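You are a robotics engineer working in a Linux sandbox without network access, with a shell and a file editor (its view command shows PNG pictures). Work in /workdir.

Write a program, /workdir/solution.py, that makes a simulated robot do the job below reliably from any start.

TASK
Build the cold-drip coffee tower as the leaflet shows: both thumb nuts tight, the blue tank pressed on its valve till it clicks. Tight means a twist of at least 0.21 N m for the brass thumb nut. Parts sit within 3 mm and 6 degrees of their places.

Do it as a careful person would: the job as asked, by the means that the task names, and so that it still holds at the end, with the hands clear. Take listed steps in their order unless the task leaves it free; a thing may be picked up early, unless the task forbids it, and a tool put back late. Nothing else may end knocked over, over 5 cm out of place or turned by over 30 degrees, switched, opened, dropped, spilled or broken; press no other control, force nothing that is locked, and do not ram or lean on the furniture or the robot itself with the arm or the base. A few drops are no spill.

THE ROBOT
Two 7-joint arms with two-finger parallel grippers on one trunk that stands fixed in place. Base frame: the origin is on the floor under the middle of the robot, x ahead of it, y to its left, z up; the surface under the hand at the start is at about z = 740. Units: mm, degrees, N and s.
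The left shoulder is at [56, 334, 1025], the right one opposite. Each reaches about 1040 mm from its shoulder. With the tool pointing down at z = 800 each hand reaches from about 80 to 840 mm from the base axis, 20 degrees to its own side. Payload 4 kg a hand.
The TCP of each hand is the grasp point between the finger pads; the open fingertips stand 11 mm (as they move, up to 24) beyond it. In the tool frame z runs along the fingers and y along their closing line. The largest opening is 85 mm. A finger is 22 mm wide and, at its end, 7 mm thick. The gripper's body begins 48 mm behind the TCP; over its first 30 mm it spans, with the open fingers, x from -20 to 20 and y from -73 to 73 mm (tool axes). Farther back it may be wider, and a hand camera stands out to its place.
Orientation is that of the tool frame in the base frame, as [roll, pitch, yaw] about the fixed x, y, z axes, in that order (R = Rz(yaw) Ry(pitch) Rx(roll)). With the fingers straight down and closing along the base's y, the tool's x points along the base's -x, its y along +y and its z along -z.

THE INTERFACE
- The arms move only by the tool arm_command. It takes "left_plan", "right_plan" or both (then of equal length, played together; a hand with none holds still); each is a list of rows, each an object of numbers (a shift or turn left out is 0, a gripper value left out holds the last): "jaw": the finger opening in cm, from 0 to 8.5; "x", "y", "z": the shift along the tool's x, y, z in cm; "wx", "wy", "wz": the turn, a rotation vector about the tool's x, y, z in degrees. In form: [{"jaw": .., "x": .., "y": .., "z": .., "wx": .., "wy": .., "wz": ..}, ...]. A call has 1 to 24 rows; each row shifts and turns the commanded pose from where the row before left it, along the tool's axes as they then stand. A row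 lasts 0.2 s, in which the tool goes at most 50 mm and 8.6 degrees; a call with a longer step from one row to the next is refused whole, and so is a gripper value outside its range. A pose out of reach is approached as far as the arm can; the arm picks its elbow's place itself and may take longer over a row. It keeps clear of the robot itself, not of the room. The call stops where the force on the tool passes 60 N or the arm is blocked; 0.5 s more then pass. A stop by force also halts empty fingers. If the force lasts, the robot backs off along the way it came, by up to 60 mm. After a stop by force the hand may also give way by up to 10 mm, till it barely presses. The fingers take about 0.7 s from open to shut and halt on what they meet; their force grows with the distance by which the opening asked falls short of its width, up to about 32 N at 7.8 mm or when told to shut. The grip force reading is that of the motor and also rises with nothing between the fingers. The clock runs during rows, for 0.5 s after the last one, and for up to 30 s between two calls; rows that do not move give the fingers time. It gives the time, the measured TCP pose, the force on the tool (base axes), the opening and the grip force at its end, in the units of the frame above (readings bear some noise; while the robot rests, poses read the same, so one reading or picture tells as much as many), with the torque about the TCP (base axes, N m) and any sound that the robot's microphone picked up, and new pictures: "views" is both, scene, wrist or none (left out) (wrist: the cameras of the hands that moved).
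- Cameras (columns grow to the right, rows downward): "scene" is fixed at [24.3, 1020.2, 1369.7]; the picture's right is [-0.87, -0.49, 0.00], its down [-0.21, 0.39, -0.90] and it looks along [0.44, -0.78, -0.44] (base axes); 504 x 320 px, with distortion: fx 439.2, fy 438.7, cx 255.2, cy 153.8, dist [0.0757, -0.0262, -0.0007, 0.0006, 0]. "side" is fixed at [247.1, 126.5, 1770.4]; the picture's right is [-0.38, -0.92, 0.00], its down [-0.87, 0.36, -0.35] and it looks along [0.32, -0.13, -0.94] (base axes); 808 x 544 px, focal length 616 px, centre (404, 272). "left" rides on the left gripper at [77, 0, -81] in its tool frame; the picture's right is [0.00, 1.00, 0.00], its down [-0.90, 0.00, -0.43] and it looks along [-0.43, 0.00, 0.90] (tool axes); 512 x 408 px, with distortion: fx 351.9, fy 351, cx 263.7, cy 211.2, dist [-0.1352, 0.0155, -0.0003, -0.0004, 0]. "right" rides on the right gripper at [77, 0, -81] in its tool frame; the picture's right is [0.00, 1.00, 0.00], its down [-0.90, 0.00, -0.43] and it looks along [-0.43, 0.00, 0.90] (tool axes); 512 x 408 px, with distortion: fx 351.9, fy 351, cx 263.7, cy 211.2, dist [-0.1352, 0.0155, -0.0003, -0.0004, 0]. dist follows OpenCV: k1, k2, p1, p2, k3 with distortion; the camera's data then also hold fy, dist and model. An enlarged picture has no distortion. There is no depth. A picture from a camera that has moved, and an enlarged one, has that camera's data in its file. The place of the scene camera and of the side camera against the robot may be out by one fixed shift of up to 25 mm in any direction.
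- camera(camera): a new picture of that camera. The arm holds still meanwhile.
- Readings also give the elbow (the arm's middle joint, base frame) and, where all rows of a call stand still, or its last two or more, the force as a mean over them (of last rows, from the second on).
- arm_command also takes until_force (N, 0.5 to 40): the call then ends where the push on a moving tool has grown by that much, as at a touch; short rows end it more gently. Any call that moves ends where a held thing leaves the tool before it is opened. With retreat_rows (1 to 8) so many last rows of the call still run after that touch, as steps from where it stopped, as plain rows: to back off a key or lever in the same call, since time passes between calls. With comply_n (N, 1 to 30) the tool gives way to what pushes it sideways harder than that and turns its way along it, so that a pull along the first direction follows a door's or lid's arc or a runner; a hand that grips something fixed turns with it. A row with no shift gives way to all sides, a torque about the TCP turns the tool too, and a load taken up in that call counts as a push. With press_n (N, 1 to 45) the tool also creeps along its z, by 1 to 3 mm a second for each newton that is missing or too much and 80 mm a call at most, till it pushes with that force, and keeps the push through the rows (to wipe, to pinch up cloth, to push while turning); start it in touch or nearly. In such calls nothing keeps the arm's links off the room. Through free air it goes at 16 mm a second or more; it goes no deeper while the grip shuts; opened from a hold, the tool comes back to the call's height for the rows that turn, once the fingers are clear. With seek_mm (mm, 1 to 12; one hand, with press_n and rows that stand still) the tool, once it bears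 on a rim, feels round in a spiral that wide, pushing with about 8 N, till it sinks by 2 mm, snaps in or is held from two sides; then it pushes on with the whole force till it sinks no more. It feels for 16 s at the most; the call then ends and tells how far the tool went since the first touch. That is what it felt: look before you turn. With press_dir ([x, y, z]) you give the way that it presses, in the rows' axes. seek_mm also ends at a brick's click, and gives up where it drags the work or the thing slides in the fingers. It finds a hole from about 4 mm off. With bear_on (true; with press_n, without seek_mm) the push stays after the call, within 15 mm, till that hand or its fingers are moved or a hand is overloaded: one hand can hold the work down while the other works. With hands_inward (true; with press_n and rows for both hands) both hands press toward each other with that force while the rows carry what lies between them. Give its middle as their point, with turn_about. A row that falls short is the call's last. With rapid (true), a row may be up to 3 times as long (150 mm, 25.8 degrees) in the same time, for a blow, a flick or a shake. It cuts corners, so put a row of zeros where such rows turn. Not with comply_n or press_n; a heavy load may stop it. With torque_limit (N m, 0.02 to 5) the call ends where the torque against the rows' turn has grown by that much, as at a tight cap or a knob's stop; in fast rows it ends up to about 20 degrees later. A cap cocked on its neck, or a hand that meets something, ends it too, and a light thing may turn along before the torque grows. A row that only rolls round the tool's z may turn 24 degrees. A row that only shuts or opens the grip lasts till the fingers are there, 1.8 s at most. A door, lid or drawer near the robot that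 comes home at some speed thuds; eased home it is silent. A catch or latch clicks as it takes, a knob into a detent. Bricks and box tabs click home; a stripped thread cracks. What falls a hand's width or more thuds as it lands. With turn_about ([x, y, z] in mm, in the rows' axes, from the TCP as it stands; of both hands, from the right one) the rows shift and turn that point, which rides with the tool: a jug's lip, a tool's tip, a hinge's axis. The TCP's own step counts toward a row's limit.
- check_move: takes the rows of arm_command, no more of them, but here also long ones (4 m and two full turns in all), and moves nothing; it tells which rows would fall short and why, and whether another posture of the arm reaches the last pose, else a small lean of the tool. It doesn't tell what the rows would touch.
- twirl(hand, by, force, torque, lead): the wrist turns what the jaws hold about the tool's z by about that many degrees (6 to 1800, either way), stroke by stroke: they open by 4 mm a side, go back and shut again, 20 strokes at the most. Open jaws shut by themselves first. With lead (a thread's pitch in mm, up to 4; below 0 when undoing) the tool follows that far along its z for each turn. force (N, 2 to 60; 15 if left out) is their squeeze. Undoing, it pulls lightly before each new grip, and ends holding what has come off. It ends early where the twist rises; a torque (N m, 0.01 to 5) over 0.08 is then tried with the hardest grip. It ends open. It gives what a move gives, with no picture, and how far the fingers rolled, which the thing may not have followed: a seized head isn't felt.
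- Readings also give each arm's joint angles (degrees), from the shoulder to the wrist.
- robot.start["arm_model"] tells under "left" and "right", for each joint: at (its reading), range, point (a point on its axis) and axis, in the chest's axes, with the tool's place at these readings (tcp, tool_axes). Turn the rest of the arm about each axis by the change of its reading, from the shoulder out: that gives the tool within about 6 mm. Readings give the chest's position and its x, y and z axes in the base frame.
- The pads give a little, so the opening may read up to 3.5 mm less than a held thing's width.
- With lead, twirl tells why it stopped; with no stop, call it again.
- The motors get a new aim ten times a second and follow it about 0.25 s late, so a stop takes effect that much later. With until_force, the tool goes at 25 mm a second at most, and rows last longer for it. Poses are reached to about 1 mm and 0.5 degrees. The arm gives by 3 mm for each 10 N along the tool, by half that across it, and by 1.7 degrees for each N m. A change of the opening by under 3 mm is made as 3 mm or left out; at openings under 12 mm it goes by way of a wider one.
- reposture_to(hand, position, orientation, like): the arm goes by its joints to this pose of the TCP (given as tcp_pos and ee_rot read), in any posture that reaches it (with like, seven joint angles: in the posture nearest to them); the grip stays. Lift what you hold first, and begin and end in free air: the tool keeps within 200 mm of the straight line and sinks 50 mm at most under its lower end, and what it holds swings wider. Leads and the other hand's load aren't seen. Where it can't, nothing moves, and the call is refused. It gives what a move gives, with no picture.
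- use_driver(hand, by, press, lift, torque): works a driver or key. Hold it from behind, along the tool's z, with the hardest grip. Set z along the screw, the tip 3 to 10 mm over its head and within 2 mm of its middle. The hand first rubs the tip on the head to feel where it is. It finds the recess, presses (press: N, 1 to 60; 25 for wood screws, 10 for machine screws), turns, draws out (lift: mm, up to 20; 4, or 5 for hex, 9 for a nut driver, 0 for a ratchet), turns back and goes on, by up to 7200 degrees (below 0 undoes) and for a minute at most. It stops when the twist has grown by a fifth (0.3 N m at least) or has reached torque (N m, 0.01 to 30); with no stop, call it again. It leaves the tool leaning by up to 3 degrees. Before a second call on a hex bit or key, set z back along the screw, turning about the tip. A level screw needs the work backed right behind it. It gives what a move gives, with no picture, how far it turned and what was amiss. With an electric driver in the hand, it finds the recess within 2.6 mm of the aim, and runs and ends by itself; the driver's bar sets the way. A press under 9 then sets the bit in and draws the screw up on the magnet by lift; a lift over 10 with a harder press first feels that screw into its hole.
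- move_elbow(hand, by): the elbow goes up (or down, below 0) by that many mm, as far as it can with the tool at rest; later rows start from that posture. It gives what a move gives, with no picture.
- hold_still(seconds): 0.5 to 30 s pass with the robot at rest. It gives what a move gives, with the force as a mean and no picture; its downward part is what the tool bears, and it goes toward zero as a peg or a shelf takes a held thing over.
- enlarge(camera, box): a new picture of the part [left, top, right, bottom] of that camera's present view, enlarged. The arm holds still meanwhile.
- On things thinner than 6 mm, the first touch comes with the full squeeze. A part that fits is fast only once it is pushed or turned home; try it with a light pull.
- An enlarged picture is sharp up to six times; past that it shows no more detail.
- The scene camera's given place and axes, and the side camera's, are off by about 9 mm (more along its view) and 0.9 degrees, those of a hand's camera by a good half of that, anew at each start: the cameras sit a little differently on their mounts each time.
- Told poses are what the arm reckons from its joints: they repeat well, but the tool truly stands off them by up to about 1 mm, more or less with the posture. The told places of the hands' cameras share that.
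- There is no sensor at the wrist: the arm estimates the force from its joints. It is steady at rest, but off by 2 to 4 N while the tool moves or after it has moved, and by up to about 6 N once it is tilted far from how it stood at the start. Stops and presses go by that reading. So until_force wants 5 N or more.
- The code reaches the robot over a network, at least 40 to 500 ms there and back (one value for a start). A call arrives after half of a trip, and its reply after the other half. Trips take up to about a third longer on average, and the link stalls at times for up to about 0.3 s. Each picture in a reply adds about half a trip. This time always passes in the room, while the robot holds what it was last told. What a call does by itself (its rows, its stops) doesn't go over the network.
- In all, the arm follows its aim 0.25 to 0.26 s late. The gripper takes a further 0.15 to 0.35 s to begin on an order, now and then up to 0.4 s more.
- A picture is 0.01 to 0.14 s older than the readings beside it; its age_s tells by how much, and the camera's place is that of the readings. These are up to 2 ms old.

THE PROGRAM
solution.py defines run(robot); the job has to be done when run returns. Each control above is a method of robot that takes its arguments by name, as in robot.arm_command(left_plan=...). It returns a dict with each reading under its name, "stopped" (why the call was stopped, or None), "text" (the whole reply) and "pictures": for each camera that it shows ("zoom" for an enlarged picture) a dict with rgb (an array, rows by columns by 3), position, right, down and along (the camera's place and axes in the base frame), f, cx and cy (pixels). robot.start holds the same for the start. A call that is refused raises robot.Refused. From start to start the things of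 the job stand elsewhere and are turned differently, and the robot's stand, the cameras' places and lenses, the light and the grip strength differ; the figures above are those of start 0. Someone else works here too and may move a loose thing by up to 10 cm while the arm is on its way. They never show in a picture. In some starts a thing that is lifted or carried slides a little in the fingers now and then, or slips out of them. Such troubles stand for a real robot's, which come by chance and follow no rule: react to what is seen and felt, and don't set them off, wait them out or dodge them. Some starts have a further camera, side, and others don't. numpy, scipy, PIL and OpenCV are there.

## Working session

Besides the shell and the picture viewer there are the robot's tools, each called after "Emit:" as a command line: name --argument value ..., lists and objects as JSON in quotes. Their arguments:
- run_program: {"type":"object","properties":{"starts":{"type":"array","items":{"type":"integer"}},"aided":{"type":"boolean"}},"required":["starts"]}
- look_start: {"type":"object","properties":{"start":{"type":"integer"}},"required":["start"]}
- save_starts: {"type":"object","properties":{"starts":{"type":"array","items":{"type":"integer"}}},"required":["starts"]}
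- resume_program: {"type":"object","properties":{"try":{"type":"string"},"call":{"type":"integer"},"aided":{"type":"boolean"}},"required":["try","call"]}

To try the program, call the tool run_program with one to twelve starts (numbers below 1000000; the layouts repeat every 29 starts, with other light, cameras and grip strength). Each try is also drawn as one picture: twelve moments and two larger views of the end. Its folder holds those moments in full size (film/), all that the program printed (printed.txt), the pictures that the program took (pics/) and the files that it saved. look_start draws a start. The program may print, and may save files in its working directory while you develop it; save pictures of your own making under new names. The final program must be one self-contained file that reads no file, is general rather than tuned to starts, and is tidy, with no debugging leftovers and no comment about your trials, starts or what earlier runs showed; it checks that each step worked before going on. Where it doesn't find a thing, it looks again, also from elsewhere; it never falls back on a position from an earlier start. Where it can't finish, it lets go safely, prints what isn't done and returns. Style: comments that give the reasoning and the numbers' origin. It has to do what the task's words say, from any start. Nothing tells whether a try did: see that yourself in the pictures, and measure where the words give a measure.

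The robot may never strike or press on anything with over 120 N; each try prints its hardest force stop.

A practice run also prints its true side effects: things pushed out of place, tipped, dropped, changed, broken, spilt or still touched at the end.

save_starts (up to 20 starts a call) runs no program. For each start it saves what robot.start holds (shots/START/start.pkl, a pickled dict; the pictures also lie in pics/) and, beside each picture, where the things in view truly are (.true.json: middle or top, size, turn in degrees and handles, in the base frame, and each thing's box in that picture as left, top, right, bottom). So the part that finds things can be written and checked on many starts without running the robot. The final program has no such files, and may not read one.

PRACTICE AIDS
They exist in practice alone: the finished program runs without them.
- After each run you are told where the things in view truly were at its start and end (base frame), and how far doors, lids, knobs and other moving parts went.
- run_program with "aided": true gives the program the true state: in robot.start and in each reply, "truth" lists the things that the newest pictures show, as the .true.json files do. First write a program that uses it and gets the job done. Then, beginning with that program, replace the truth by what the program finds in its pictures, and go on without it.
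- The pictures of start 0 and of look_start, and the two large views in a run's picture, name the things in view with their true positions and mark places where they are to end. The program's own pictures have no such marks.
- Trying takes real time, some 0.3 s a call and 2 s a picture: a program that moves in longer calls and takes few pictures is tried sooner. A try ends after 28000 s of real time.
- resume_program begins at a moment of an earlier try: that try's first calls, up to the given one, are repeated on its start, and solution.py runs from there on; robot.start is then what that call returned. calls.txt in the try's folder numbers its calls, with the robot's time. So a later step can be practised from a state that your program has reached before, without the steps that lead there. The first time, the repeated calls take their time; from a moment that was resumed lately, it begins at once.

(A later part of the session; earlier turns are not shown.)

```bash
cd /workdir; cat src/d_plan.py src/e_find.py
```

```text
# ---------------------------------------------------------------- planning

PITCHES = np.array([0, 5, 12, 20, 28, 36, 44])
SWING = np.linspace(-44, 60, 14)  # pitches for a fallen part; beyond them the hand meets the table
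CARRY = 80.0  # the least height of hand and load in transit: the tallest loose part has 66


def open_width(thing, askew=0.0):
    """8 mm of room on each side covers a look's error; a board that lies askew needs more."""
    return min(85, thing.width + 16 + abs(askew) / 2)


def arm_points(side, poses, openings, load=()):
    """World points of hand, load (given in the tool frame) and forearm, for each pose."""
    points = np.vstack([hand_points({round(opening) for opening in openings}), *load])
    points = [poses[:, None, :3] + points @ tool_axes(poses).transpose(0, 2, 1)]
    for swivel in (10, 45):  # the arm picks its elbow's place itself
        _, _, elbow, wrist = posture(side, poses, swivel)
        forearm = wrist[:, None] + np.linspace(-0.1, 0.7, 9)[:, None] * (elbow - wrist)[:, None] - 55 * UP
        aside = 30 * unit(np.cross(UP, elbow - wrist))[:, None]
        points += [forearm, forearm + aside, forearm - aside]
    return np.hstack(points)


def safe_height(points, poses, things):
    """The TCP heights at which those points pass 14 mm over or 22 mm beside everything.

    That allows for the corners that an arm cuts when it follows its aim late.
    """
    rise = TABLE + CARRY - points[..., 2].min(1)
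    for thing in things:
        if thing.place[2] + thing.kind.top > TABLE + CARRY - 14:
            for gap, top in thing.gaps(points):
                rise = np.maximum(rise, np.where(gap < 22, top + 14 - points[..., 2], -np.inf).max(1))
    return poses[:, 2] + rise


def clearance(points, things, touched):
    """The least distance from each set of points to the things.

    All moves to and from a grip are vertical, so a thing counts as filling the space
    under it. Of the things that are meant to be touched, only the posts count.
    """
    least = np.full(len(points), 25.0)
    low, high = points.min((0, 1)), points.max((0, 1))
    for thing in things:
        reach = np.linalg.norm(thing.corners()[:, :2] - thing.place[:2], axis=1).max() + 25
        if (thing.place[:2] > low[:2] - reach).all() and (thing.place[:2] < high[:2] + reach).all():
            near = points[:, points[..., 2].min(0) < thing.place[2] + thing.kind.top + 25]
            for gap, top in thing.gaps(near, posts_only=thing in touched):
                least = np.minimum(least, np.maximum(gap, near[..., 2] - top).min(1, initial=25))
    return least


def strain(side, poses):
    """A cost for postures near the joints' ranges in the arm model, infinite within a margin of them."""
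    joints, stretch, _, _ = posture(side, poses)
    fine = ((stretch < MAX_STRETCH) & (joints[..., 3] < 138) & (abs(joints[..., 4]) < 95)
            & (joints[..., 5] > 15) & (joints[..., 5] < 110) & (abs(joints[..., 6]) < 150))
    return np.where(fine, (joints[..., 6] / 110) ** 2 + np.maximum(0, stretch - 695) / 15, np.inf)


def rate_poses(side, poses, openings, things, touched=(), load=None):
    """Costs for coming down into poses and going up again, infinite where there is no room.

    The load is given by its points for each pose.
    """
    cost = strain(side, poses) + abs(poses[:, 4]) / 12
    keep = np.isfinite(cost)
    if keep.any():
        poses = poses[keep]
        points = arm_points(side, poses, openings)
        room = clearance(points, things, touched)
        if load is not None:
            points = np.hstack([points, load[keep]])
        poses[:, 2] = np.maximum(poses[:, 2], safe_height(points, poses, things))
        cost[keep] += np.where(room > 3, 30 / np.maximum(room - 2, 1), np.inf) + strain(side, poses)
    return cost


def rate_grips(side, thing, things, touched=(), askew=0.0):
    """Azimuths for holding a standing thing at its place, and their costs by pitch and azimuth.

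    A board is held with the hand along it. If the hand comes askew, the fingers swing
    the board square as they shut, and it needs room for that.
    """
    turns = np.arange(0, 360, 7.5)
    if thing.name.endswith("board"):
        turns = np.unique(grid([0, 180], [-askew, askew]).sum(1))
    azimuths = wrap(thing.yaw + turns)
    poses = grip_pose(thing, azimuths[None], PITCHES[:, None]).reshape(-1, 5)
    swung = thing.place + (thing.footing() - thing.place) @ spin(-skew(thing, poses[:, 3:4]) * UP)
    if thing.name == "post":  # which the shut fingers do touch, and which is not carried
        cost = rate_poses(side, poses, [open_width(thing)], things)
    else:
        cost = rate_poses(side, poses, [thing.width, open_width(thing, askew)], things, touched, swung)
    if askew:
        cost[clearance(swung, things, touched) < 3] = np.inf
    return azimuths, cost.reshape(len(PITCHES), -1)


def lookouts(arm, place, depth, things):
    """Three poses that show a place, that far beyond the fingers, from different sides.

    Slanting sights from all round are best. Far off, only a leaning hand gets near enough;
    it should then not lean far sideways, which makes the elbow sag.
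    """
    bearing = arm.bearing(place)
    twists, pitches = grid(spaced(-110, 110, 22), spaced(0, 48, 12)).T
    poses = np.c_[np.zeros((len(twists), 3)), bearing + twists, pitches]
    axes = tool_axes(poses)
    poses[:, :3] = place - axes @ [-45, 0, depth]
    rise = np.maximum(0, safe_height(arm_points(arm.side, poses, [85]), poses, things) - poses[:, 2])
    poses[:, 2] += rise
    sights = poses[:, :3] + axes @ arm.lens_place - place
    aside = angle_between(-sights, axes @ arm.lens_axes[2])  # the picture ends at 30 degrees
    cost = strain(arm.side, poses) + pitches * (20 + abs(twists)) / 150 + rise / 10 + 5 * np.maximum(aside - 18, 0)
    for wanted in heading(bearing + np.array([-110, 0, 110])) + 1.5 * UP:
        best = (cost + angle_between(sights, wanted)).argmin()
        cost += np.maximum(0, 25 - angle_between(sights, sights[best]))
        yield poses[best]


def spread_out(spots, score, count):
    """The spots with the lowest scores, no two of them alike."""
    chosen, score = [], score.copy()
    while len(chosen) < count and np.isfinite(score).any():
        chosen.append(spots[score.argmin()])
        score[np.linalg.norm(spots - chosen[-1], axis=1) < 35] = np.inf
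    return chosen


def post_of(base, along):
    return standing("post", base.to_world([along, 0, 0]), base.yaw)


def barrow_stages(base, end, pull, swing):
    """The base's places while one end is led round and the other trails like a barrow's wheel."""
    yaws = base.yaw + np.linspace(0, swing, 11)
    ways, half_length = end * heading(yaws), base.kind.solids[0][1]
    trail = np.cumsum(np.vstack([0 * UP, ways[1:] + ways[:-1]]), 0) * pull / 20
    places = base.place + trail + half_length * (ways - ways[0])
    return [standing("base", place, yaw) for place, yaw in zip(places, yaws)]


@dataclass
class Move:
    """One pick and place."""
    cost: float
    arm: Arm = None
    pitch: float = 0.0
    azimuth: float = 0.0      # at the pick
    end_azimuth: float = 0.0
    goal: Thing = None


@dataclass
class Shunt:
    """A pick and place by poses, with a grip that has no known hold on the part."""
    cost: float
    arm: Arm = None
    opening: float = 0.0
    start: np.ndarray = None
    end: np.ndarray = None
    goal: Thing = None


def best_move(starts, ends, goal, lean=90):
    """The cheapest hand and pitch, from rate_grips results by arm for both ends."""
    best = Move(np.inf)
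    for arm, (azimuths, costs) in starts.items():
        end_azimuths, end_costs = ends[arm]
        totals = np.where(PITCHES <= lean, costs.min(1) + end_costs.min(1), np.inf)
        i = totals.argmin()
        if totals[i] < best.cost:
            best = Move(totals[i], arm, PITCHES[i], azimuths[costs[i].argmin()],
                        end_azimuths[end_costs[i].argmin()], goal)
    return best


# ------------------------------------------------------------------ survey

LIKELY = 0.4  # the least likeness in a survey; under FOUND, since any misfit of colour is taken off
SURE = 0.8    # the edge match that ends a search; a model free to tilt finds more chance edges
CELL = 4.0    # the step of the search over the table, which covers both arms' reach
CELLS = np.stack(np.meshgrid(np.arange(240, 1100, CELL), np.arange(-760, 760, CELL), TABLE, indexing="ij"), -1)[:, :, 0]


def tint_misfit(kind, tint):
    """How far a colour is from a kind's, in units of its spread over lights and views."""
    spread = np.array([0.25, 0.06, 0.08]) + 0.2 * np.abs(kind.tint)
    return np.linalg.norm((tint - kind.tint) / spread)


def find_leaflet(views):
    """The leaflet stands at the back, facing the robot; it is found by its foot and sides."""
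    points, tangents = standing("leaflet", (0, 0)).edges(np.zeros(3))
    places = grid(spaced(660, 1080, 7), spaced(-420, 420, 7), [0])
    best = -np.inf, None
    for yaw in spaced(-16, 16, 2):
        turn = spin(UP * yaw).T
        match = sum(view.edge_match(points[::2] @ turn + places[:, None], tangents[::2] @ turn, 2.5).mean(1)
                    for view in views if view.eye[0] > 650)
        best = max(best, (match.max(), standing("leaflet", places[match.argmax()], yaw)), key=lambda b: b[0])
    return best[1]


def peaks_of(score, spacing, count):
    """The cells with the highest scores that are the highest for some cells round."""
    peaks = np.flatnonzero(score == cv2.dilate(score, np.ones((spacing, spacing))))
    return CELLS.reshape(-1, 3)[peaks[np.argsort(-score.flat[peaks])[:count]]]


def likely_places(views, name, count):
    """Where the downward views agree on circles like a kind's first two rims."""
    votes, seen = 0, 1.0
    for view in views:
        for x, radius, height, _ in KINDS[name].rims[:2]:
            if x == 0:
                pixels = view.project(CELLS + height * UP)
                match = view.circle_match(radius * view.focal / (view.eye[2] - TABLE - height))
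                # The widening allows for the cameras' mounts, which may not be known yet.
                votes = votes + view.sample(cv2.dilate(match, np.ones((7, 7))) * view.clear, pixels)
                seen = seen + view.sample(view.clear, pixels)
    return peaks_of(cv2.GaussianBlur(votes / seen, (0, 0), 1), 9, count)


def examine(views, thing):
    """Fits a thing in the views that show it; returns its likeness, by edges and colour, and the thing."""
    shares = np.array([view.shows(thing.edges(view.eye)[0]) for view in views])
    views = [views[i] for i in np.argsort(-shares)[:4] if shares[i] > 0.6]
    if views and thing.kind.oblong:
        thing = fit(views[:1], thing, SLIDE_TURN, [8, 8, 90])[0]
    twists = SLIDE_TURN if thing.kind.oblong else SLIDE
    fits = [(view, *fit([view], thing, twists, [10, 10, 2][:len(twists)])) for view in views]
    tints = [tint for tint in (view.tint(found) for view, found, _ in fits) if np.isfinite(tint).all()]
    if not tints:
        return -np.inf, thing
    match = sum(match for *_, match in fits) / (len(fits) + 0.3)
    place = np.median([found.place for _, found, _ in fits], 0)
    return match - 0.15 * tint_misfit(thing.kind, np.median(tints, 0)), replace(thing, place=place)


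def find_things(views, names, known):
    """The likeliest choice of things of these names that overlap neither each other nor the known ones."""
    views = [copy(view).hide([body for thing in known for body in thing.bodies()]) for view in views]
    sightings = [examine(views, standing(name, place))
                 for name in sorted(set(names)) for place in likely_places(views, name, 8)]
    sightings = [(likeness - LIKELY, thing) for likeness, thing in sightings
                 if likeness > LIKELY and not any(thing.overlaps(other) for other in known)]
    if not sightings:
        return []
    gains, things = zip(*sightings)
    rules = [([thing.name == name for thing in things], names.count(name)) for name in set(names)]
    rules += [([thing in pair for thing in things], 1) for pair in combinations(things, 2) if Thing.overlaps(*pair)]
    members, limits = zip(*rules)
    choice = milp(-np.array(gains), integrality=1, bounds=(0, 1), constraints=(np.array(members, float), 0, limits))
    return [thing for thing, chosen in zip(things, choice.x) if chosen > 0.5]


def find_tower(views, base):
    """The base of a tower that may have been pushed aside; its ring is hidden, so it is found by its outline."""
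    def near(shift):
        guess = replace(base, place=base.place + shift)
        fullest = sorted(views, key=lambda view: -view.shows(guess.footing()))[:3]
        found, match = fit(fullest, guess, SLIDE_TURN, [40, 40, 20])
        return match - np.linalg.norm(found.place - base.place) / 500, found

    # With the fit's span this covers the 10 cm by which someone may move a thing.
    return max(map(near, grid([-70, 0, 70], [-70, 0, 70], [0])), key=lambda sighting: sighting[0])[1]


def odd_spots(views, known, count):
    """The strongest patches of edges that no known thing explains.

    Only edges in all directions count, which leaves out the table's own borders.
    """
    votes, seen = 0, 0.5
    for view in views:
        view = copy(view).hide([body for thing in known for body in thing.bodies()])
        clear = cv2.erode(view.clear, np.ones((9, 9)))  # shadows and small errors of place
        edges = view.edge_field(0.6) * clear[..., None]
        strength = np.linalg.norm(edges, axis=2, keepdims=True)
        edges = cv2.GaussianBlur(np.dstack([edges, strength]) * (strength > 0.7), (0, 0), 11)
        pixels = view.project(CELLS + 18 * UP)
        weight = view.sample(clear, pixels)
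        undirected = np.sqrt(abs(edges[..., 2] - np.hypot(edges[..., 0], edges[..., 1])))
        votes = votes + weight * view.sample(undirected, pixels)
        seen = seen + weight
    return peaks_of(cv2.GaussianBlur(votes / seen, (0, 0), 2), 21, count)


def best_rest(views, name, place, propped):
    """Tries the ways in which a part can stand or lie near a place; returns the best and its match.

    If there is something to prop it up, any tilt and up to 30 mm of height are tried too.
    """
    kind, shifts = KINDS[name], np.eye(6)[:3]

    def refined(thing):
        turns = thing.axes.T[:2 + kind.oblong]
        twists = np.vstack([shifts, np.c_[0 * turns, turns]])
        for _ in range(2):  # its outline changes as it turns
            thing, match = fit(views, thing, twists, [1.5] * 3 + [5] * len(turns))
        # Upside down, a part can look like an upright one sunk into its floor.
        floor = place[2] if abs(thing.axes[2, 2]) > 0.99 else TABLE
        return thing, match - 0.25 * max(0, floor - thing.bottom - 1)

    def best_of(guesses, twists, spans, count):
        fits = sorted((fit(views, guess, twists, spans) for guess in guesses), key=lambda f: -f[1])
        return [refined(thing) for thing, _ in fits[:count]]

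    def best(fits):
        """The fit that explains most: a tank fits as well upside down, but leaves its inner rim unexplained."""
        return max(fits, key=lambda f: (f[1] - FOUND) * sum(len(f[0].edges(view.eye)[0]) for view in views))

    if kind.oblong:
        guesses = [standing(name, place, yaw, place[2] - TABLE + 10) for yaw in range(0, 180, 10)]
        return refined(best(best_of(guesses, shifts, [30, 30, 12], 4))[0])
    fits = []
    for tilt in (0, *kind.rests):
        azimuths = range(0, 360, 15) if tilt % 180 else [0]
        fits += best_of([lying(name, place, azimuth, tilt, place[2]) for azimuth in azimuths], SLIDE, [24, 24], 2)
    if propped and best(fits)[1] < SURE + 0.2:
        guesses = [lying(name, place, azimuth, tilt, place[2] + 15) for tilt in range(0, 181, 20)
                   for azimuth in np.linspace(0, 360, 1 + int(17 * np.sin(np.radians(tilt))), endpoint=False)]
        # Among so many guesses one fits well by chance, so these have to fit better.
        fits += [(thing, match - 0.08) for thing, match in best_of(guesses, shifts, [24, 24, 15], 8)]
    thing = best(fits)[0]
    if abs(thing.tilt - 90) < 10:  # end for end it may differ by little
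        fits.append(refined(lying(name, thing.middle, thing.yaw + 180, 180 - thing.tilt, thing.bottom)))
    return best(fits)
```

```bash
cd /workdir; sed -n 1,420p src/f_job.py
```

```text
# --------------------------------------------------------------------- job

# The leaflet's steps: part, what it sits in or on, and its place along the base.
STEPS = (("carafe", "base", 0), ("funnel", "carafe", 0), ("dark board", "base", 0),
         ("cup", "dark board", 0), ("filter", "cup", 0), ("spreader", "cup", 0),
         ("pale board", "base", 0), ("nut", "pale board", -POST), ("nut", "pale board", POST),
         ("valve", "pale board", 0), ("tank", "valve", 0), ("lid", "tank", 0))
DOWNWARD = 25.5     # the pitch at which the camera looks straight down: its tilt on the gripper
THREAD = 7.0        # a nut's way from the post's tip down onto the board
THREAD_PITCH = 1.2  # that way over the nearly six turns that it takes
STROKE = 140        # of the wrist on a nut: about as much as it turns with the elbow at rest

# Places for each hand's downward pictures, y to its own side. The second round looks
# between the first, behind whatever the fingers and posts hid.
ROUNDS = (((465, 400), (735, 400), (735, 130), (465, 130)),
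          ((600, 0), (380, 265), (380, 530), (620, 530), (620, 265)))


class Job:
    def __init__(self, robot):
        readings = dict(robot.start)
        self.robot = robot
        self.arms = [Arm(robot, name, readings) for name in ("left", "right")]
        self.things = []  # all that stands on the table or in the tower
        self.tower = []   # the seated parts
        self.area = None  # half-planes round the things as first found: table for certain
        self.mishaps = []  # the arm and its pose, for each time that something went wrong

    def named(self, name):
        return next(thing for thing in self.things if thing.name == name)

    def loose(self, seat):
        """The nearest part for a seat, looked for again if none is known."""
        for again in (False, True):
            if again:
                self.survey([seat.place])
            parts = [thing for thing in self.others(*self.tower) if thing.name == seat.name]
            if parts:
                return min(parts, key=lambda part: np.linalg.norm(part.place - seat.place))
        raise Trouble(f"the {seat.name} cannot be found")

    @property
    def base(self):
        return self.named("base")

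    @property
    def calibrated(self):
        return all(arm.mount.any() for arm in self.arms)

    def others(self, *things):
        return [thing for thing in self.things if thing not in things]

    def relocate(self, thing, found):
        """Notes where a thing was found; the tower moves as one."""
        tower, origin = [self.base, *self.tower], thing.place
        turn = Rotation.from_matrix(found.axes @ thing.axes.T).as_matrix()  # so that rounding errors do not build up
        for member in tower if thing in tower else [thing]:
            member.place, member.axes = found.place + turn @ (member.place - origin), turn @ member.axes

    # ------------------------------------------------------------- moving

    def rest_pose(self, arm):
        return np.array([420, 500 * arm.side, 1090, 15 * arm.side, 0], float)

    def travel(self, arm, goal, jaw=None):
        """Goes to a pose, or to the nearest one above it that is safe to move in.

        The way curves round the shoulder, keeps the wrist from winding up, and is no
        higher than it has to be, so that a part that slips has little to fall.
        """
        for other in self.arms:
            if other is not arm and np.linalg.norm(other.place - self.rest_pose(other)[:3]) > 60:
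                self.route(other, self.rest_pose(other))
        # The joints drift in long runs of rows, away from where the planner counts on them.
        joints, _, elbow, _ = posture(arm.side, arm.pose)
        if not arm.load and (np.linalg.norm(arm.reading("elbow") - elbow) > 110
                             or abs(arm.reading("joint angles") - joints).max() > 90):
            self.route(arm, self.rest_pose(arm))
            arm.reposture(self.rest_pose(arm))
        self.route(arm, goal, jaw)
        sag = posture(arm.side, arm.pose)[2][2] - arm.reading("elbow")[2]
        if sag > 60:
            arm.call("move_elbow", hand=arm.name, by=float(sag))

    def withdraw(self, arm):
        """Goes straight up till hand and load are clear of everything."""
        pose = arm.pose[None]
        points = arm_points(arm.side, pose, [arm.opening], arm.load_points())
        rise = safe_height(points, pose, self.others(arm.load))[0] - pose[0, 2]
        stopped = rise > 4 and arm.shift(rise * UP, speed=12 if arm.load else 25)
        if stopped:
            raise Trouble(f"the {arm.name} arm stopped on its way up: {stopped}")

    def route(self, arm, goal, jaw=None):
        self.withdraw(arm)
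        start, shoulder = arm.pose, arm.shoulder
        ends = [[arm.distance(pose), arm.bearing(pose), wrap(pose[3] - arm.bearing(pose)), pose[4]]
                for pose in (start, goal)]
        radius, bearing, twist, pitch = np.linspace(*ends, 40).T
        joints = posture(arm.side, np.c_[shoulder + radius[:, None] * heading(bearing)[:, :2],
                                         np.linspace(start[2], goal[2], 40), bearing + twist, pitch])[0]
        if joints[:, 5].min() < 12 or abs(joints[:, 4]).max() > 100:
            # A wrist that goes through straight flips over, so the hand travels upright.
            upright = np.array(ends) * [1, 1, 1, 0]
            radius, bearing, twist, pitch = np.vstack([np.linspace(ends[0], upright[0], 10), np.linspace(*upright, 20),
                                                       np.linspace(upright[1], ends[1], 10)]).T
        load = arm.load_points()
        things = self.others(arm.load)
        for _ in range(6):
            path = np.c_[shoulder + radius[:, None] * heading(bearing)[:, :2],
                         np.full(40, goal[2]), bearing + twist, pitch]
            points = arm_points(arm.side, path, (arm.opening, jaw or arm.opening), load)
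            z = safe_height(points, path, things)
            z[0], z[-1] = max(z[0], start[2]), max(z[-1], goal[2])
            z = np.minimum(np.maximum.accumulate(z), np.maximum.accumulate(z[::-1])[::-1])
            run = np.append(0, np.cumsum(np.linalg.norm(np.diff(path[:, :2], axis=0), axis=1)))
            path[:, 2] = (z - abs(run - run[:, None])).max(1)  # no steeper than 45 degrees
            excess = posture(arm.side, path)[1] - MAX_STRETCH
            if excess.max() < 1:
                break
            radius -= 1.1 * np.maximum(excess, 0)
        stopped = arm.follow([np.r_[start[:3], path[0, 3:]], *path], speed=25 if load else 40, jaw=jaw)
        if stopped:
            raise Trouble(f"the {arm.name} arm stopped on its way: {stopped}")

    # ------------------------------------------------------------- looking

    def missing(self):
        wanted = Counter(["base"] + [step[0] for step in STEPS])
        return list((wanted - Counter(thing.name for thing in self.things)).elements())

    def survey(self, hints=()):
        """Finds all that is not yet built in, afresh; hints are places where a lost part may be."""
        before, views = self.things, []
        for stations in ROUNDS:
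            for arm in self.arms:
                for x, y in stations:
                    self.travel(arm, np.array([x, y * arm.side, 1080, 0, DOWNWARD]), jaw=85)
                    views.append(arm.look())
            things = [find_leaflet(views)]
            if self.tower:
                self.relocate(self.base, find_tower(views, self.base))
            things += [self.base, *self.tower] if self.tower else find_things(views, ["base"], things)
            wanted = [step[0] for step in STEPS[len(self.tower):]]
            self.things = things + find_things(views, wanted + ["tube"], things)
            if not self.missing():
                break
        if "base" in self.missing():
            raise Trouble("the base cannot be found")
        if not self.calibrated:
            return
        # From above, a part that has moved may look the same upside down or propped up.
        strays = [part for part in self.others(*self.tower) if part.name in wanted and not any(
            old.name == part.name and not old.astray and np.linalg.norm(old.place - part.place) < 15 for old in before)]
        unsettled = [part for part in before if part.astray and part not in self.tower]
        self.things = self.others(*strays)
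        for name in sorted(self.missing(), key=wanted.index):
            places = [np.append(part.middle[:2], TABLE if part.bottom < TABLE + 35 else part.bottom)
                      for part in strays + unsettled if part.name == name]
            # Outside the known area the floor may show; the table's edge is nearest in front.
            spots = [spot for spot in odd_spots(views, self.things, 16)
                     if self.inset(spot[None]) > (-150 if spot[0] > 450 else -60)]
            spots.sort(key=lambda spot: self.inset(spot[None]) < -60)
            places += [*spots[:2], *hints, *spots[2:4]]
            if name == wanted[0]:  # no effort is too much for the part that is due
                places += [hint + 42 * heading(a) for hint in hints[:1] if hint[2] == TABLE for a in range(0, 360, 60)]
                places += spots[4:8]
            self.search(name, places)

    def search(self, name, places):
        """Looks at one place after another till a part is found; True if it is."""
        part, match = None, 0.0
        for place in places:
            part, match = max((part, match), self.inspect(name, place), key=lambda sighting: sighting[1])
            if match > SURE:
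                break
        if match < SURE - 0.2:
            return False
        height = part.place[2] - TABLE
        if (height < 2.5) if part.kind.oblong else (part.tilt < 6):
            part = standing(name, part.place, part.yaw, height * (height > 3))
        self.things.append(part)
        return True

    def inspect(self, name, place):
        """Looks closely, from three sides, for a part in any position; returns it and its match."""
        arm, views = self.arms[int(place[1] < 0)], []
        kind = KINDS[name]
        for pose in lookouts(arm, place, 170 if kind.oblong else 105, self.things):
            self.travel(arm, pose, jaw=85)
            view = arm.look(None if kind.oblong else Thing(name, place, np.eye(3)).corners(), 35)
            views.append(view.hide([body for thing in self.others(*self.tower) if thing.kind.profile
                                    for body in thing.bodies()]))
        propped = any(next(thing.gaps(place[None]))[0] < kind.radius + 30 for thing in self.things)
        part, match = best_rest(views, name, place, propped)
        # Carafe and tank, or funnel and spreader, have nearly one outline. The sight is void
        # if such a twin is known to be there, or if another missing part fits it better.
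        if any(part.is_twin(thing) for thing in self.things):
            return part, 0.0
        for other in sorted(set(self.missing()) - {name}) if match > FOUND else []:
            rival, rival_match = best_rest(views, other, place, propped)
            if rival_match > match and rival.overlaps(part):
                return part, 0.0
        return part, match

    def update(self, arm, thing, span, needed=True):
        """Corrects a thing's place from a look at it; returns its edge match."""
        view = arm.look(thing.edges(arm.to_world(arm.lens_place))[0], span + 3)
        view.hide(arm.held().bodies() if arm.load else [])
        if thing.kind.oblong or thing.fallen:
            found, match = fit([view], thing, SLIDE_TURN, [span, span, span / 2])
        else:
            found, match = fit([view], thing, SLIDE, [span, span])
        if match > FOUND:
            self.relocate(thing, found)
        elif needed:
            raise Trouble(f"the {thing.name} is not where it should be")
        return max(match, FOUND)

    def measure_posts(self, move):
        """Places the base by its two posts, with the hand turned as it will work there.

        Errors of the arm and of the camera's mount then cancel. For a far post the hand leans more.
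        """
        arm, posts = move.arm, [post_of(self.base, along) for along in (-POST, POST)]
        for post in posts:
            poses = grid([0], [0], [0], [move.end_azimuth], PITCHES[PITCHES >= move.pitch])
            poses[:, :3] = post.to_world(UP * post.kind.top) - tool_axes(poses) @ [25, 0, 37]
            poses[:, 2] = np.maximum(poses[:, 2], safe_height(arm_points(arm.side, poses, [85]), poses, self.things))
            self.travel(arm, poses[(strain(arm.side, poses) + poses[:, 4]).argmin()], jaw=85)
            self.update(arm, post, 6)
        line = posts[1].place - posts[0].place
        if abs(np.linalg.norm(line) - 2 * POST) > 1.5:
            raise Trouble("the posts are not seen clearly")
        self.relocate(self.base, standing("base", posts[0].place + line / 2, angle_about(heading(0), line, UP)))

    def calibrate(self, arm):
        """Finds the camera's true mount from sights of one part from all sides.

        The told mount is some millimetres out, and the parts have 0.5 mm of play.
        """
        def handiness(thing):
            return abs(arm.distance(thing.place) - 500) + max(0, 260 - np.linalg.norm(thing.place - self.base.place))

        for attempt in range(4):
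            marks = [thing for thing in self.things if thing.name in ("funnel", "spreader", "cup", "tank", "lid")]
            mark, views = sorted(marks, key=handiness)[attempt // 2], []
            for twist, height, back, aside in CALIBRATION_POSES:
                azimuth = arm.bearing(mark.place) + twist
                place = mark.place + height * UP - back * heading(azimuth) + aside * heading(azimuth + 90)
                self.travel(arm, np.append(place, [azimuth, 0]), jaw=85)
                views.append(arm.look(mark.corners(), 16))
            if solve_mount(arm, mark, views):
                return
            self.survey()
        raise Trouble(f"the {arm.name} camera could not be calibrated")

    # ------------------------------------------------------------ planning

    def wariness(self, arm, place, azimuths):
        """A cost that keeps a hand from repeating a move that went wrong."""
        return sum(5.0 * (abs(wrap(azimuths - pose[3])) < 20) for who, pose in self.mishaps
                   if who is arm and np.linalg.norm(pose[:2] - place[:2]) < POST + 50)

    def awkwardness(self, arm, spots):
        """A cost for places off the distance at which an arm can swing its hand farthest both ways."""
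        return abs(arm.distance(spots) - 480) / 8

    def rate(self, thing, ignored, touched=(), askew=0.0):
        ratings = {arm: rate_grips(arm.side, thing, self.others(*ignored), touched, askew) for arm in self.arms}
        return {arm: (azimuths, costs + self.wariness(arm, thing.place, azimuths))
                for arm, (azimuths, costs) in ratings.items()}

    def rate_picks(self, part):
        """A board that no hand can take square, being too far off, is taken askew."""
        for askew in (0, 12, 22):
            ratings = self.rate(part, [part], self.under(part), askew)
            if not part.kind.oblong or any(np.isfinite(costs).any() for _, costs in ratings.values()):
                break
        return ratings

    def under(self, part):
        return [thing for thing in self.others(part) if part.bottom > TABLE + 3 and thing.overlaps(part)]

    def inset(self, points):
        """How far sets of points stay inside the area that is known to be table."""
        return -(points[..., :2] @ self.area[:, :2].T + self.area[:, 2]).max((-1, -2))

    def free_spots(self, part, keep_off=()):
        """Places on the table with room for a part, and a score that favours near and roomy ones."""
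        spots = grid(spaced(340, 800, 20), spaced(-600, 600, 20), spaced(0, 150, 30) if part.kind.oblong else [0])
        rim = standing(part.name, (0, 0)).footing()
        points = rim @ spin(spots[:, 2:] * UP).transpose(0, 2, 1) + (spots * [1, 1, 0])[:, None]
        gaps = np.minimum(60, self.inset(points) + 14)
        for thing in [*self.others(part), *keep_off]:
            inside = np.linalg.norm(spots[:, :2] - thing.place[:2], axis=1) < 50
            gaps = np.minimum(gaps, np.where(inside, 0, next(thing.gaps(points))[0].min(1)))
        score = np.linalg.norm(spots[:, :2] - part.place[:2], axis=1) / 15 - gaps
        return spots[gaps > 14], score[gaps > 14]

    def plan_relay(self, part, starts, onward=None, keep_off=()):
        """A move to a free spot; with onward, to one from which that move can be made."""
        spots, score = self.free_spots(part, keep_off)
        for ratings, lean in ((starts, 90), onward or (starts, 90)):
            cheapest = np.full(len(spots), np.inf)
            for arm, (_, costs) in ratings.items():
                for pitch in PITCHES[np.isfinite(costs.min(1)) & (PITCHES <= lean)]:
                    poses = np.stack(np.broadcast_arrays(*spots.T[:2], TABLE + 120, arm.bearing(spots), pitch), -1)
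                    cheapest = np.minimum(cheapest, strain(arm.side, poses))
            score += 20 * cheapest
        best = Move(np.inf)
        for x, y, yaw in spread_out(spots, score, 14):
            spot = standing(part.name, (x, y), yaw)
            there = self.rate(spot, [part])
            move = best_move(starts, there, spot)
            if onward:
                move.cost += best_move(there, onward[0], None, onward[1]).cost
            best = min(best, move, key=lambda m: m.cost)
        return best

    def plan_lay(self, arm, part, tilt, pitch):
        """The best spot and azimuth for laying a fallen part down at that tilt with that pitch."""
        spots, score = self.free_spots(part)
        score += self.awkwardness(arm, spots)
        goals = [lying(part.name, spot, azimuth, tilt)
                 for spot in spread_out(spots, score, 8) for azimuth in range(0, 360, 30)]
        costs = np.array([np.linalg.norm(goal.place - part.place) / 100 for goal in goals])
        # There has to be room for the start of the next swing too.
        for needed in [pitch] + [SWING[-2] if tilt > 0 else SWING[0]] * bool(tilt):
            poses = np.array([grip_pose(goal, goal.yaw, needed) for goal in goals]).reshape(-1, 5)
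            costs += rate_poses(arm.side, poses, [part.width, open_width(part)], self.others(part))
        return min(zip(costs, goals), key=lambda option: option[0], default=(np.inf, part))

    def plan_turn(self, part):
        """The move that brings a fallen part nearest to upright.

        The closing line lies across the part, so its tilt changes as much as the hand's
        pitch. If it lies badly for that, it is first laid down in a better place.
        """
        foot, on_end = -part.axes[:, 2], part.tilt > 170
        turns = np.arange(0, 360, 15) if on_end else np.array([0, 180])
        azimuths, pitches = grid(angle_about(heading(0), foot * [1, 1, 0], UP) + turns, SWING).T
        signs = np.sign(pitches if on_end else heading(azimuths) @ foot)
        picks = {arm: self.wariness(arm, part.middle, azimuths) + rate_poses(
            arm.side, grip_pose(part, azimuths, pitches), [part.width, open_width(part)],
            self.others(part), self.under(part)) for arm in self.arms}
        moves = [Move(np.inf)]
        for tilt in (0, *part.kind.rests):
            ends = pitches + signs * (tilt - part.tilt)
            for arm, costs in picks.items():
                costs = np.where((ends > SWING[0] - 2) & (ends < SWING[-1] + 2), costs, np.inf)
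                for i in np.argsort(costs + abs(ends) / 12)[:min(3, np.isfinite(costs).sum())]:
                    cost, goal = self.plan_lay(arm, part, signs[i] * tilt, ends[i])
                    moves.append(Move(costs[i] + cost, arm, pitches[i], azimuths[i], goal.yaw, goal))
            if any(np.isfinite(move.cost) for move in moves):
                break
        return min(moves, key=lambda move: move.cost)

    def plan_shunt(self, part):
        """For a part that is too hemmed in for a proper grip: any grip round its middle, and a place in the open."""
        things, best = self.others(part), Shunt(np.inf)
        spots, score = self.free_spots(part)
        pitches, lifts = grid(PITCHES[::2], [-6, 0, 4, 8]).T
        for arm in self.arms:
            grips = []
            for azimuth in part.yaw + np.arange(0, 360, 15):
                across = (part.corners() - part.middle) @ heading(azimuth + 90)
                width, middle = np.ptp(across), part.middle + (across.min() + across.max()) / 2 * heading(azimuth + 90)
                if width < 76:
                    poses = pad_pose(middle + lifts[:, None] * UP, azimuth, pitches, width, part.bottom + 2)
                    costs = rate_poses(arm.side, poses, [width, width + 10], things)
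                    costs += self.wariness(arm, part.middle, azimuth) + lifts / 4 + width / 4
                    grips.append((costs.min(), width + 10, poses[costs.argmin()]))
            cost, opening, start = min(grips, key=lambda grip: grip[0], default=(np.inf, 0, None))
            for spot in spread_out(spots, score + self.awkwardness(arm, spots), 8) if np.isfinite(cost) else []:
                for azimuth in arm.bearing(spot) + np.array([-60, 0, 60]):
                    turn, foot = spin((azimuth - start[3]) * UP), np.append(part.middle[:2], part.bottom)
                    end = np.r_[np.append(spot[:2], TABLE) + turn @ (start[:3] - foot), azimuth, start[4]]
                    total = cost + rate_poses(arm.side, end[None], [opening], things)[0]
                    if total < best.cost:
                        best = Shunt(total, arm, opening, start, end, standing(part.name, spot))
        return best

    def plan_rescue(self, part):
        """The next move toward having a part stand free on the table."""
        move = self.plan_turn(part) if part.fallen else self.plan_relay(part, self.rate_picks(part))
        return move if move.cost < 60 else min(move, self.plan_shunt(part), key=lambda m: m.cost)

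    def plan(self, part, seat, holder):
        """The next move of a part: into its seat, or to a spot from where that is possible."""
        if part.astray and not part.is_at(seat):
            return self.plan_rescue(part)
        starts, ends = self.rate_picks(part), self.rate(seat, [part], [holder])
        move = best_move(starts, ends, seat, part.kind.lean)
        if move.cost > 12 and not part.astray:
            relay = self.plan_relay(part, starts, (ends, part.kind.lean))
            if relay.cost + 3 < move.cost:
                move = relay
        if all(np.isinf(costs).all() for _, costs in starts.values()):
            return self.plan_shunt(part)
        return move

    # ------------------------------------------------------ pick and place

    def approach(self, part, move):
        """Brings the open fingers down round a part, after a look from above."""
        arm, turn = move.arm, move.azimuth - part.yaw
        self.travel(arm, grip_pose(part, move.azimuth, np.clip(move.pitch, 0, 44)),
                    jaw=open_width(part, skew(part, move.azimuth)))
        self.update(arm, part, 6)
        pose = grip_pose(part, part.yaw + turn, move.pitch)
        self.travel(arm, pose)
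        if arm.move_to(pose, speed=10, until_force=12):
            raise Trouble(f"the hand met something on its way down to the {part.name}")

    def shut(self, arm, part):
        arm.set_jaw(0)
        if abs(arm.opening - part.width + 1) > 3.5:  # the pads give by about 1 mm
```

```bash
cd /workdir; sed -n 421,820p src/f_job.py
```

```text
            raise Trouble(f"the fingers shut to {arm.opening} mm on the {part.name}")

    def grip(self, part, move):
        arm, turn = move.arm, move.azimuth - part.yaw
        self.approach(part, move)
        self.update(arm, part, 3, needed=not part.astray)  # the fingers may hide most of a fallen part
        arm.settle(grip_pose(part, part.yaw + turn, move.pitch))
        self.shut(arm, part)
        swing = skew(part, arm.pose[3])
        part.axes = spin(swing * UP) @ part.axes
        # On the table its height is known, which pins its place in the hand better than
        # its size in the picture does. The difference serves for the sights in the air.
        arm.match = self.update(arm, part, 3 + abs(swing) / 2, needed=not part.astray)
        arm.take(part, part.width - 5)
        free = fit([arm.look(part.corners(), 8)], part, np.eye(6)[:3], [0.5] * 3)[0]
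        arm.bias = (free.place - part.place) @ arm.axes

    def pick(self, part, move):
        self.grip(part, move)
        self.withdraw(move.arm)

    def check_hold(self, arm):
        """Measures how the load lies in the fingers; it may have slid or swung."""
        held, (x, y, z) = arm.held(), arm.axes.T
        twists = np.block([[np.array([x, z, 0 * y, y, 0 * y]), np.array([0 * y, 0 * y, y, 0 * y, z])]])
        view = arm.look(held.corners(), 10)
        found, match = fit([view], held, SLIDE, [1, 1])
        if match > 0.7 * arm.match:
            if np.linalg.norm(found.place - held.place) < 0.7 and not held.kind.oblong:
                return
            held.place = held.place + y * ((found.place - held.place) @ y)  # the fingers may give to one side
        held.place = held.place + arm.axes @ arm.bias
        count, match = 5 if held.kind.oblong else 4, 0.0
        for spans in ([1, 1, 1], [6, 8, 10], [12, 18, 25]):  # along the pads and round the closing line
            if match < 0.8 * arm.match:
                wider = fit([view], fit([view], held, twists[:3], spans)[0], twists[:count], [0.5] * count)
                if wider[1] > 1.1 * match:
                    found, match = wider
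        if match > max(0.55 * arm.match, FOUND):  # its edges may be fainter against the tower than on the table
            arm.note_hold(replace(found, place=found.place - arm.axes @ arm.bias))
        elif not arm.load.astray:
            raise Trouble(f"the {held.name} is not seen clearly in the fingers")

    def pose_for(self, arm, goal, azimuth):
        """The pose at which the load is at the goal, tilted as the goal is."""
        place, axes = arm.hold
        pitch = np.arctan2(axes[0, 2], -axes[2, 2]) + np.arctan2(-heading(azimuth) @ goal.axes[:, 2], goal.axes[2, 2])
        pose = np.array([0, 0, 0, azimuth, wrap(np.degrees(pitch))])
        pose[3] -= skew(goal, Thing(goal.name, place, tool_axes(pose) @ axes).yaw)
        pose[:3] = goal.place - tool_axes(pose) @ place
        return pose

    def lower(self, arm, pose, lead):
        """Lowers the load till it bears; returns how far it then is above the pose."""
        force = 7  # the least that the arm's force estimate can tell from its own friction
        for _ in range(4):
            before = arm.place[2]
            stopped = arm.shift((pose[2] - 6 - before) * UP, speed=2.5, until_force=force)
            short = arm.place[2] - pose[2]
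            stuck, entered = before - arm.place[2] < 1, short < lead - 3
            if short < 2 or "blocked" in str(stopped) or (stuck and (not entered or force > 7)):
                break
            if entered:  # in its guide but sticking
                force = 13
        if not arm.holding:
            raise Trouble(f"the {arm.load.name} left the fingers")
        return short

    def hover(self, arm, goal, azimuth, lead):
        """Brings the load just over its goal; returns the pose that puts it there."""
        self.travel(arm, moved(self.pose_for(arm, goal, azimuth), (lead + 8) * UP))
        self.check_hold(arm)
        pose = self.pose_for(arm, goal, azimuth)
        arm.move_to(np.r_[pose[:2], arm.place[2], pose[3:]])
        stopped = arm.move_to(moved(pose, (lead + 8) * UP), speed=10, until_force=12)
        if stopped:
            raise Trouble(f"the {goal.name} was stopped on its way down: {stopped}")
        arm.settle(moved(pose, (lead + 4) * UP))
        return pose

    def let_go(self, arm):
        part, arm.load = arm.load, None
        arm.set_jaw(min(85, arm.opening + (4.5 if part.name == "filter" else 13)))  # wider would wedge in the cup
        self.withdraw(arm)

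    def put_down(self, arm, pose):
        """Sets the load down by feel, with the hand in about that pose."""
        self.travel(arm, moved(pose, 25 * UP))
        arm.move_to(np.r_[pose[:2], arm.place[2], pose[3:]])
        arm.move_to(moved(pose, 25 * UP), speed=10, until_force=12)
        self.lower(arm, pose, 20)
        self.let_go(arm)

    def relay(self, part, move):
        """Carries a part to another place on the table."""
        arm, unsure = move.arm, part.astray or isinstance(move, Shunt)
        if isinstance(move, Shunt):
            self.travel(arm, move.start, jaw=move.opening)
            if arm.move_to(move.start, speed=10, until_force=10):
                raise Trouble(f"the hand met something on its way down to the {part.name}")
            arm.set_jaw(0)
            arm.take(part, 4)
            if not arm.holding:
                raise Trouble(f"the fingers missed the {part.name}")
            self.put_down(arm, move.end)
        else:
            self.pick(part, move)
            lead = 14 * unsure  # after a swing, the pads' corners may touch first
            if not -4 < self.lower(arm, self.hover(arm, move.goal, move.end_azimuth, lead), lead) < 4 + lead:
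                raise Trouble(f"the {part.name} did not meet the table")
            self.relocate(part, move.goal)
            self.let_go(arm)
        if unsure:
            self.things.remove(part)
            if not self.search(part.name, [np.append(move.goal.middle[:2], TABLE)]):
                self.survey()

    @contextmanager
    def recovering(self, part, move):
        """After trouble with a move, empties the hand and finds out how things stand."""
        try:
            yield
        except Trouble as trouble:
            print(f"Looking again: {trouble}.")
            arm = move.arm
            self.mishaps.append((arm, arm.pose))
            if arm.holding:  # where it was picked is the one place known to be free
                with suppress(Trouble):
                    self.put_down(arm, arm.origin if part.astray else self.pose_for(arm, part, arm.origin[3]))
            if arm.holding:
                raise
            hints = [np.append(arm.held().middle[:2], TABLE)] if arm.load else []
            if move.goal and move.goal.astray:  # it may have dropped into its seat
                hints.append(move.goal.place - THREAD * UP * (move.goal.name == "nut"))
            if part and part not in self.tower and not part.astray:  # so that it gets a close look
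                self.things = self.others(part)
            arm.load = None
            arm.set_jaw(min(85, arm.opening + 6))
            self.withdraw(arm)
            self.survey(hints)

    # ------------------------------------------------------------ assembly

    def seat_on(self, name, holder, along):
        """A part's place, aimed a little against its holder's drift from the base.

        Each joint has about 1 mm of play, which over three storeys could add up to 3 mm.
        """
        drift = (holder.place - self.base.place)[:2]
        aim = holder.to_world([along, 0, 0])[:2] - drift / max(2, np.linalg.norm(drift) / 0.7)
        return standing(name, aim, holder.yaw, KINDS[name].seat)

    def insert(self, move, holder, along):
        """Puts the load into its seat, judged by the depth at which it bears."""
        arm, part = move.arm, move.arm.load
        kind = part.kind
        for attempt in range(2):
            if not kind.oblong:
                # Held back a little, the load leaves the camera a view of its seat.
                pose = self.pose_for(arm, self.seat_on(part.name, holder, along), move.end_azimuth)
                self.travel(arm, moved(pose, (kind.lead + 50) * UP - 35 * heading(pose[3])))
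                self.update(arm, holder, 7)
            seat = self.seat_on(part.name, holder, along)
            pose = self.hover(arm, seat, move.end_azimuth, kind.lead)
            short = self.lower(arm, pose, kind.lead)
            if short > 3:
                arm.seek()
                short = self.lower(arm, pose, kind.lead)
            if abs(short) < 3:
                break
            self.withdraw(arm)
        else:
            raise Trouble(f"the {part.name} does not go into its seat")
        if part.name == "nut":
            self.tighten(arm, part, seat)
            return
        self.relocate(part, seat)
        self.let_go(arm)
        self.update(arm, part, 3)
        if not part.is_at(seat):
            raise Trouble(f"the {part.name} is not in its seat")
        if part.name == "tank":
            self.press_home(arm, part)
        self.tower.append(part)

    def press_home(self, arm, tank):
        """Presses the tank down by its rim till it clicks.

        That takes over 20 N, at which it would slide in a grip. Opened to 48 mm, the
        fingertips' low edges bear on two opposite points of the rim, so the push is straight.
        """
        pose = arm.pose
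        x, _, z = tool_axes(pose).T
        pose[:3] = tank.to_world(UP * tank.kind.top) + 11 * (pose[4] > 2) * x - tip_length(48) * z
        for force, depth in ((32, 26), (40, 30), (40, 34)):  # most of the depth is the arm's give
            if not arm.clicked:
                arm.move_to(np.r_[pose[:2], arm.place[2], pose[3:]], jaw=48)
                arm.settle(moved(pose, 4 * UP))
                arm.shift(-depth * UP, speed=1.5, until_force=force)
                # Leaving the rim counts as losing a held thing, which stops the first rise.
                if arm.shift((depth + 10) * UP, speed=8):
                    arm.shift(15 * UP)
        if not arm.clicked:
            raise Trouble("the tank does not click")

    def tighten(self, arm, nut, seat, depth=0.0):
        """Runs a gripped nut down its thread till the wrist feels well over the 0.21 N m asked for.

        Left to itself, twirl winds the wrist to its limit and the elbow swings far
        enough to drag the tower. So each stroke is centred on the wrist's middle.
        """
        top, bearing = moved(arm.pose, depth * UP), arm.bearing(arm.pose)
        arm.load = None  # on its thread it must not be lifted

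        def stroke(by, torque):
            nonlocal depth
            start = arm.pose
            start[3] = bearing + wrap(start[3] - bearing)
            arm.follow([start, np.r_[top[:2], top[2] - np.clip(depth, 0, THREAD), bearing + by / 2, 0]])
            reply = arm.call("twirl", hand=arm.name, by=by, force=15, torque=torque, lead=np.copysign(THREAD_PITCH, by))
            depth += np.copysign(reply["fingers rolled"], by) / 360 * THREAD_PITCH
            if arm.opening < nut.width - 5:
                raise Trouble("the nut is not between the fingers")
            return "torque asked for" in str(reply["stopped"])

        # If the fingers roll on and on, they are too weak for 0.3 N m.
        if any(stroke(STROKE, 0.3 if depth < THREAD + 2 else 0.25) for _ in range(26)) and depth > THREAD - 2:
            stroke(20, 0.4)  # a margin for the wrist's own friction, up to 0.1 N m
            nut.place, nut.axes = seat.place - THREAD * UP, seat.axes
            self.tower.append(nut)
            arm.set_jaw(open_width(nut))
            self.withdraw(arm)
            return
        for _ in range(int(THREAD / THREAD_PITCH * 360 / STROKE) + 3):
            stroke(-STROKE, 1)
        arm.set_jaw(0)
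        arm.load = nut
        raise Trouble("the nut does not run down its thread")

    def install(self, name, holder_name, along):
        count = len(self.tower)
        for _ in range(14):
            holder = self.named(holder_name)
            seat = self.seat_on(name, holder, along)
            part = self.loose(seat)
            if part.is_at(seat) and name not in ("nut", "tank"):
                self.tower.append(part)
                return
            move = self.plan(part, seat, holder)
            if not np.isfinite(move.cost):
                raise Trouble(f"no hand can bring the {name} to its place")
            with self.recovering(part, move):
                if move.goal is not seat:
                    self.relay(part, move)
                elif name == "nut" and part.is_at(seat):
                    self.grip(part, move)
                    self.tighten(move.arm, part, seat, seat.place[2] - part.place[2])
                else:
                    if part.kind.oblong:  # a board in the hand hides the posts
                        self.measure_posts(move)
                    self.pick(part, move)
                    self.insert(move, holder, along)
            if len(self.tower) > count:
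                return
        raise Trouble(f"the {name} could not be put in place")

    # ----------------------------------------------------- the base's place

    def stretches(self, base):
        """How far the nearer arm has to stretch for upright work on each post and between them."""
        spots = base.to_world([[x, 0, 260] for x in (-POST, 0, POST)])
        return np.min([posture(arm.side, np.c_[spots, np.zeros((3, 2))])[1] for arm in self.arms], 0)

    def plan_drag(self):
        """The drag that does most for the reach: its move, the post, its stages and the parts in its way."""
        def excess(base):
            return np.maximum(self.stretches(base) - MAX_STRETCH + 18, 0).sum()

        base, options = self.base, []
        for along, pull, swing in grid([-POST, POST], spaced(0, 150, 15), spaced(-42, 42, 6)):
            stages = barrow_stages(base, np.sign(along), pull, swing)
            if excess(stages[-1]) < 0.8 * excess(base) and self.inset(stages[-1].place[None]) > 0:
                swept = np.vstack([stage.footing() for stage in stages[1:]])
                gaps = {thing: next(thing.gaps(swept))[0].min() for thing in self.others(base)}
                blockers = [thing for thing, gap in gaps.items() if gap < 12]
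                if not {"tube", "leaflet"} & {thing.name for thing in blockers}:
                    cost = 5 * excess(stages[-1]) + pull + 2 * abs(swing) + 80 * len(blockers)
                    options.append((cost, along, stages, blockers))
        for _, along, stages, blockers in sorted(options, key=lambda option: option[0])[:40]:
            posts, moves = [post_of(stage, along) for stage in stages], [Move(np.inf)]
            for arm in self.arms:
                azimuths, costs = rate_grips(arm.side, posts[0], self.things)
                costs += rate_grips(arm.side, posts[-1], [*self.others(base), stages[-1]])[1]
                i, j = np.unravel_index(costs.argmin(), costs.shape)
                moves.append(Move(costs[i, j], arm, PITCHES[i], azimuths[j]))
            move = min(moves, key=lambda m: m.cost)
            if move.arm:
                return move, posts, stages, blockers
        raise Trouble("the base is too far off to build on, and cannot be drawn nearer")

    def drag_base(self, move, posts, goal):
        """Draws the base along by one post.

        Dragged flat at that height it would tip over. With 7 mm of lift, of which the
        arm's give takes about 4, the hand bears that end and the far edge trails.
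        """
        arm = move.arm
        path = [grip_pose(post, move.azimuth + wrap(post.yaw - posts[0].yaw), move.pitch) for post in posts]
        self.approach(posts[0], move)
        self.shut(arm, posts[0])
        path = np.array(path) - path[0] + arm.pose
        if arm.follow([path[0], *moved(path, 7 * UP), path[-1]], speed=4):
            raise Trouble("the base does not slide")
        self.base.place, self.base.axes = goal.place, goal.axes
        arm.set_jaw(open_width(posts[0]))
        self.withdraw(arm)
        self.survey()

    def bring_base_in_reach(self):
        """The nuts need an upright hand, which reaches less far than a leaning one."""
        for _ in range(12):
            if self.stretches(self.base).max() < MAX_STRETCH - 5:
                return
            move, posts, stages, blockers = self.plan_drag()
            part = blockers[0] if blockers else None
            if part:
                move = (self.plan_rescue(part) if part.astray
                        else self.plan_relay(part, self.rate_picks(part), keep_off=stages))
                if move.arm is None:
                    raise Trouble(f"there is no room to put the {part.name} out of the base's way")
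            with self.recovering(part, move):
                if part:
                    self.relay(part, move)
                else:
                    self.drag_base(move, posts, stages[-1])
        raise Trouble("the base could not be drawn into reach")

    # ------------------------------------------------------- the whole job

    def prepare(self):
        for arm in self.arms:
            arm.shift(max(0, 1130 - arm.place[2]) * UP)
            arm.move_to(np.r_[400, 400 * arm.side, 1130, arm.pose[3:]])
        for arm in self.arms:
            arm.reposture(self.rest_pose(arm))
        self.survey()
        if self.area is None:
            feet = np.vstack([thing.footing() for thing in self.others(self.named("leaflet"))])
            self.area = ConvexHull(feet[:, :2]).equations
        if not self.calibrated:
            for arm in self.arms:
                self.calibrate(arm)
            self.survey()  # now to about 2 mm

    def clear_hands(self):
        """Sets down what a hand still holds, straight below it, and takes both hands away."""
        for arm in self.arms:
            with suppress(Trouble):
                if arm.holding:
                    arm.shift((TABLE - 6 - arm.held().bottom) * UP, speed=4, until_force=8)
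                    self.let_go(arm)
            arm.load = None
            with suppress(Trouble):
                self.route(arm, self.rest_pose(arm))

    def build(self):
        """Starts afresh from the step it had reached, a few times, if it cannot go on."""
        for _ in range(4):
            try:
                self.prepare()
                if not self.tower:
                    self.bring_base_in_reach()
                for step in STEPS[len(self.tower):]:
                    self.install(*step)
                return
            except Exception as trouble:  # whatever it is, the hands have to let go safely
                print(f"Starting afresh: {trouble}.")
            finally:
                self.clear_hands()


def run(robot):
    job = Job(robot)
    job.build()
    left = [step[0] for step in STEPS[len(job.tower):]]
    if left:
        print(f"Not done: {', '.join(left)}.")
    else:
        print("The tower stands, with both nuts tight and the tank clicked home.")
```

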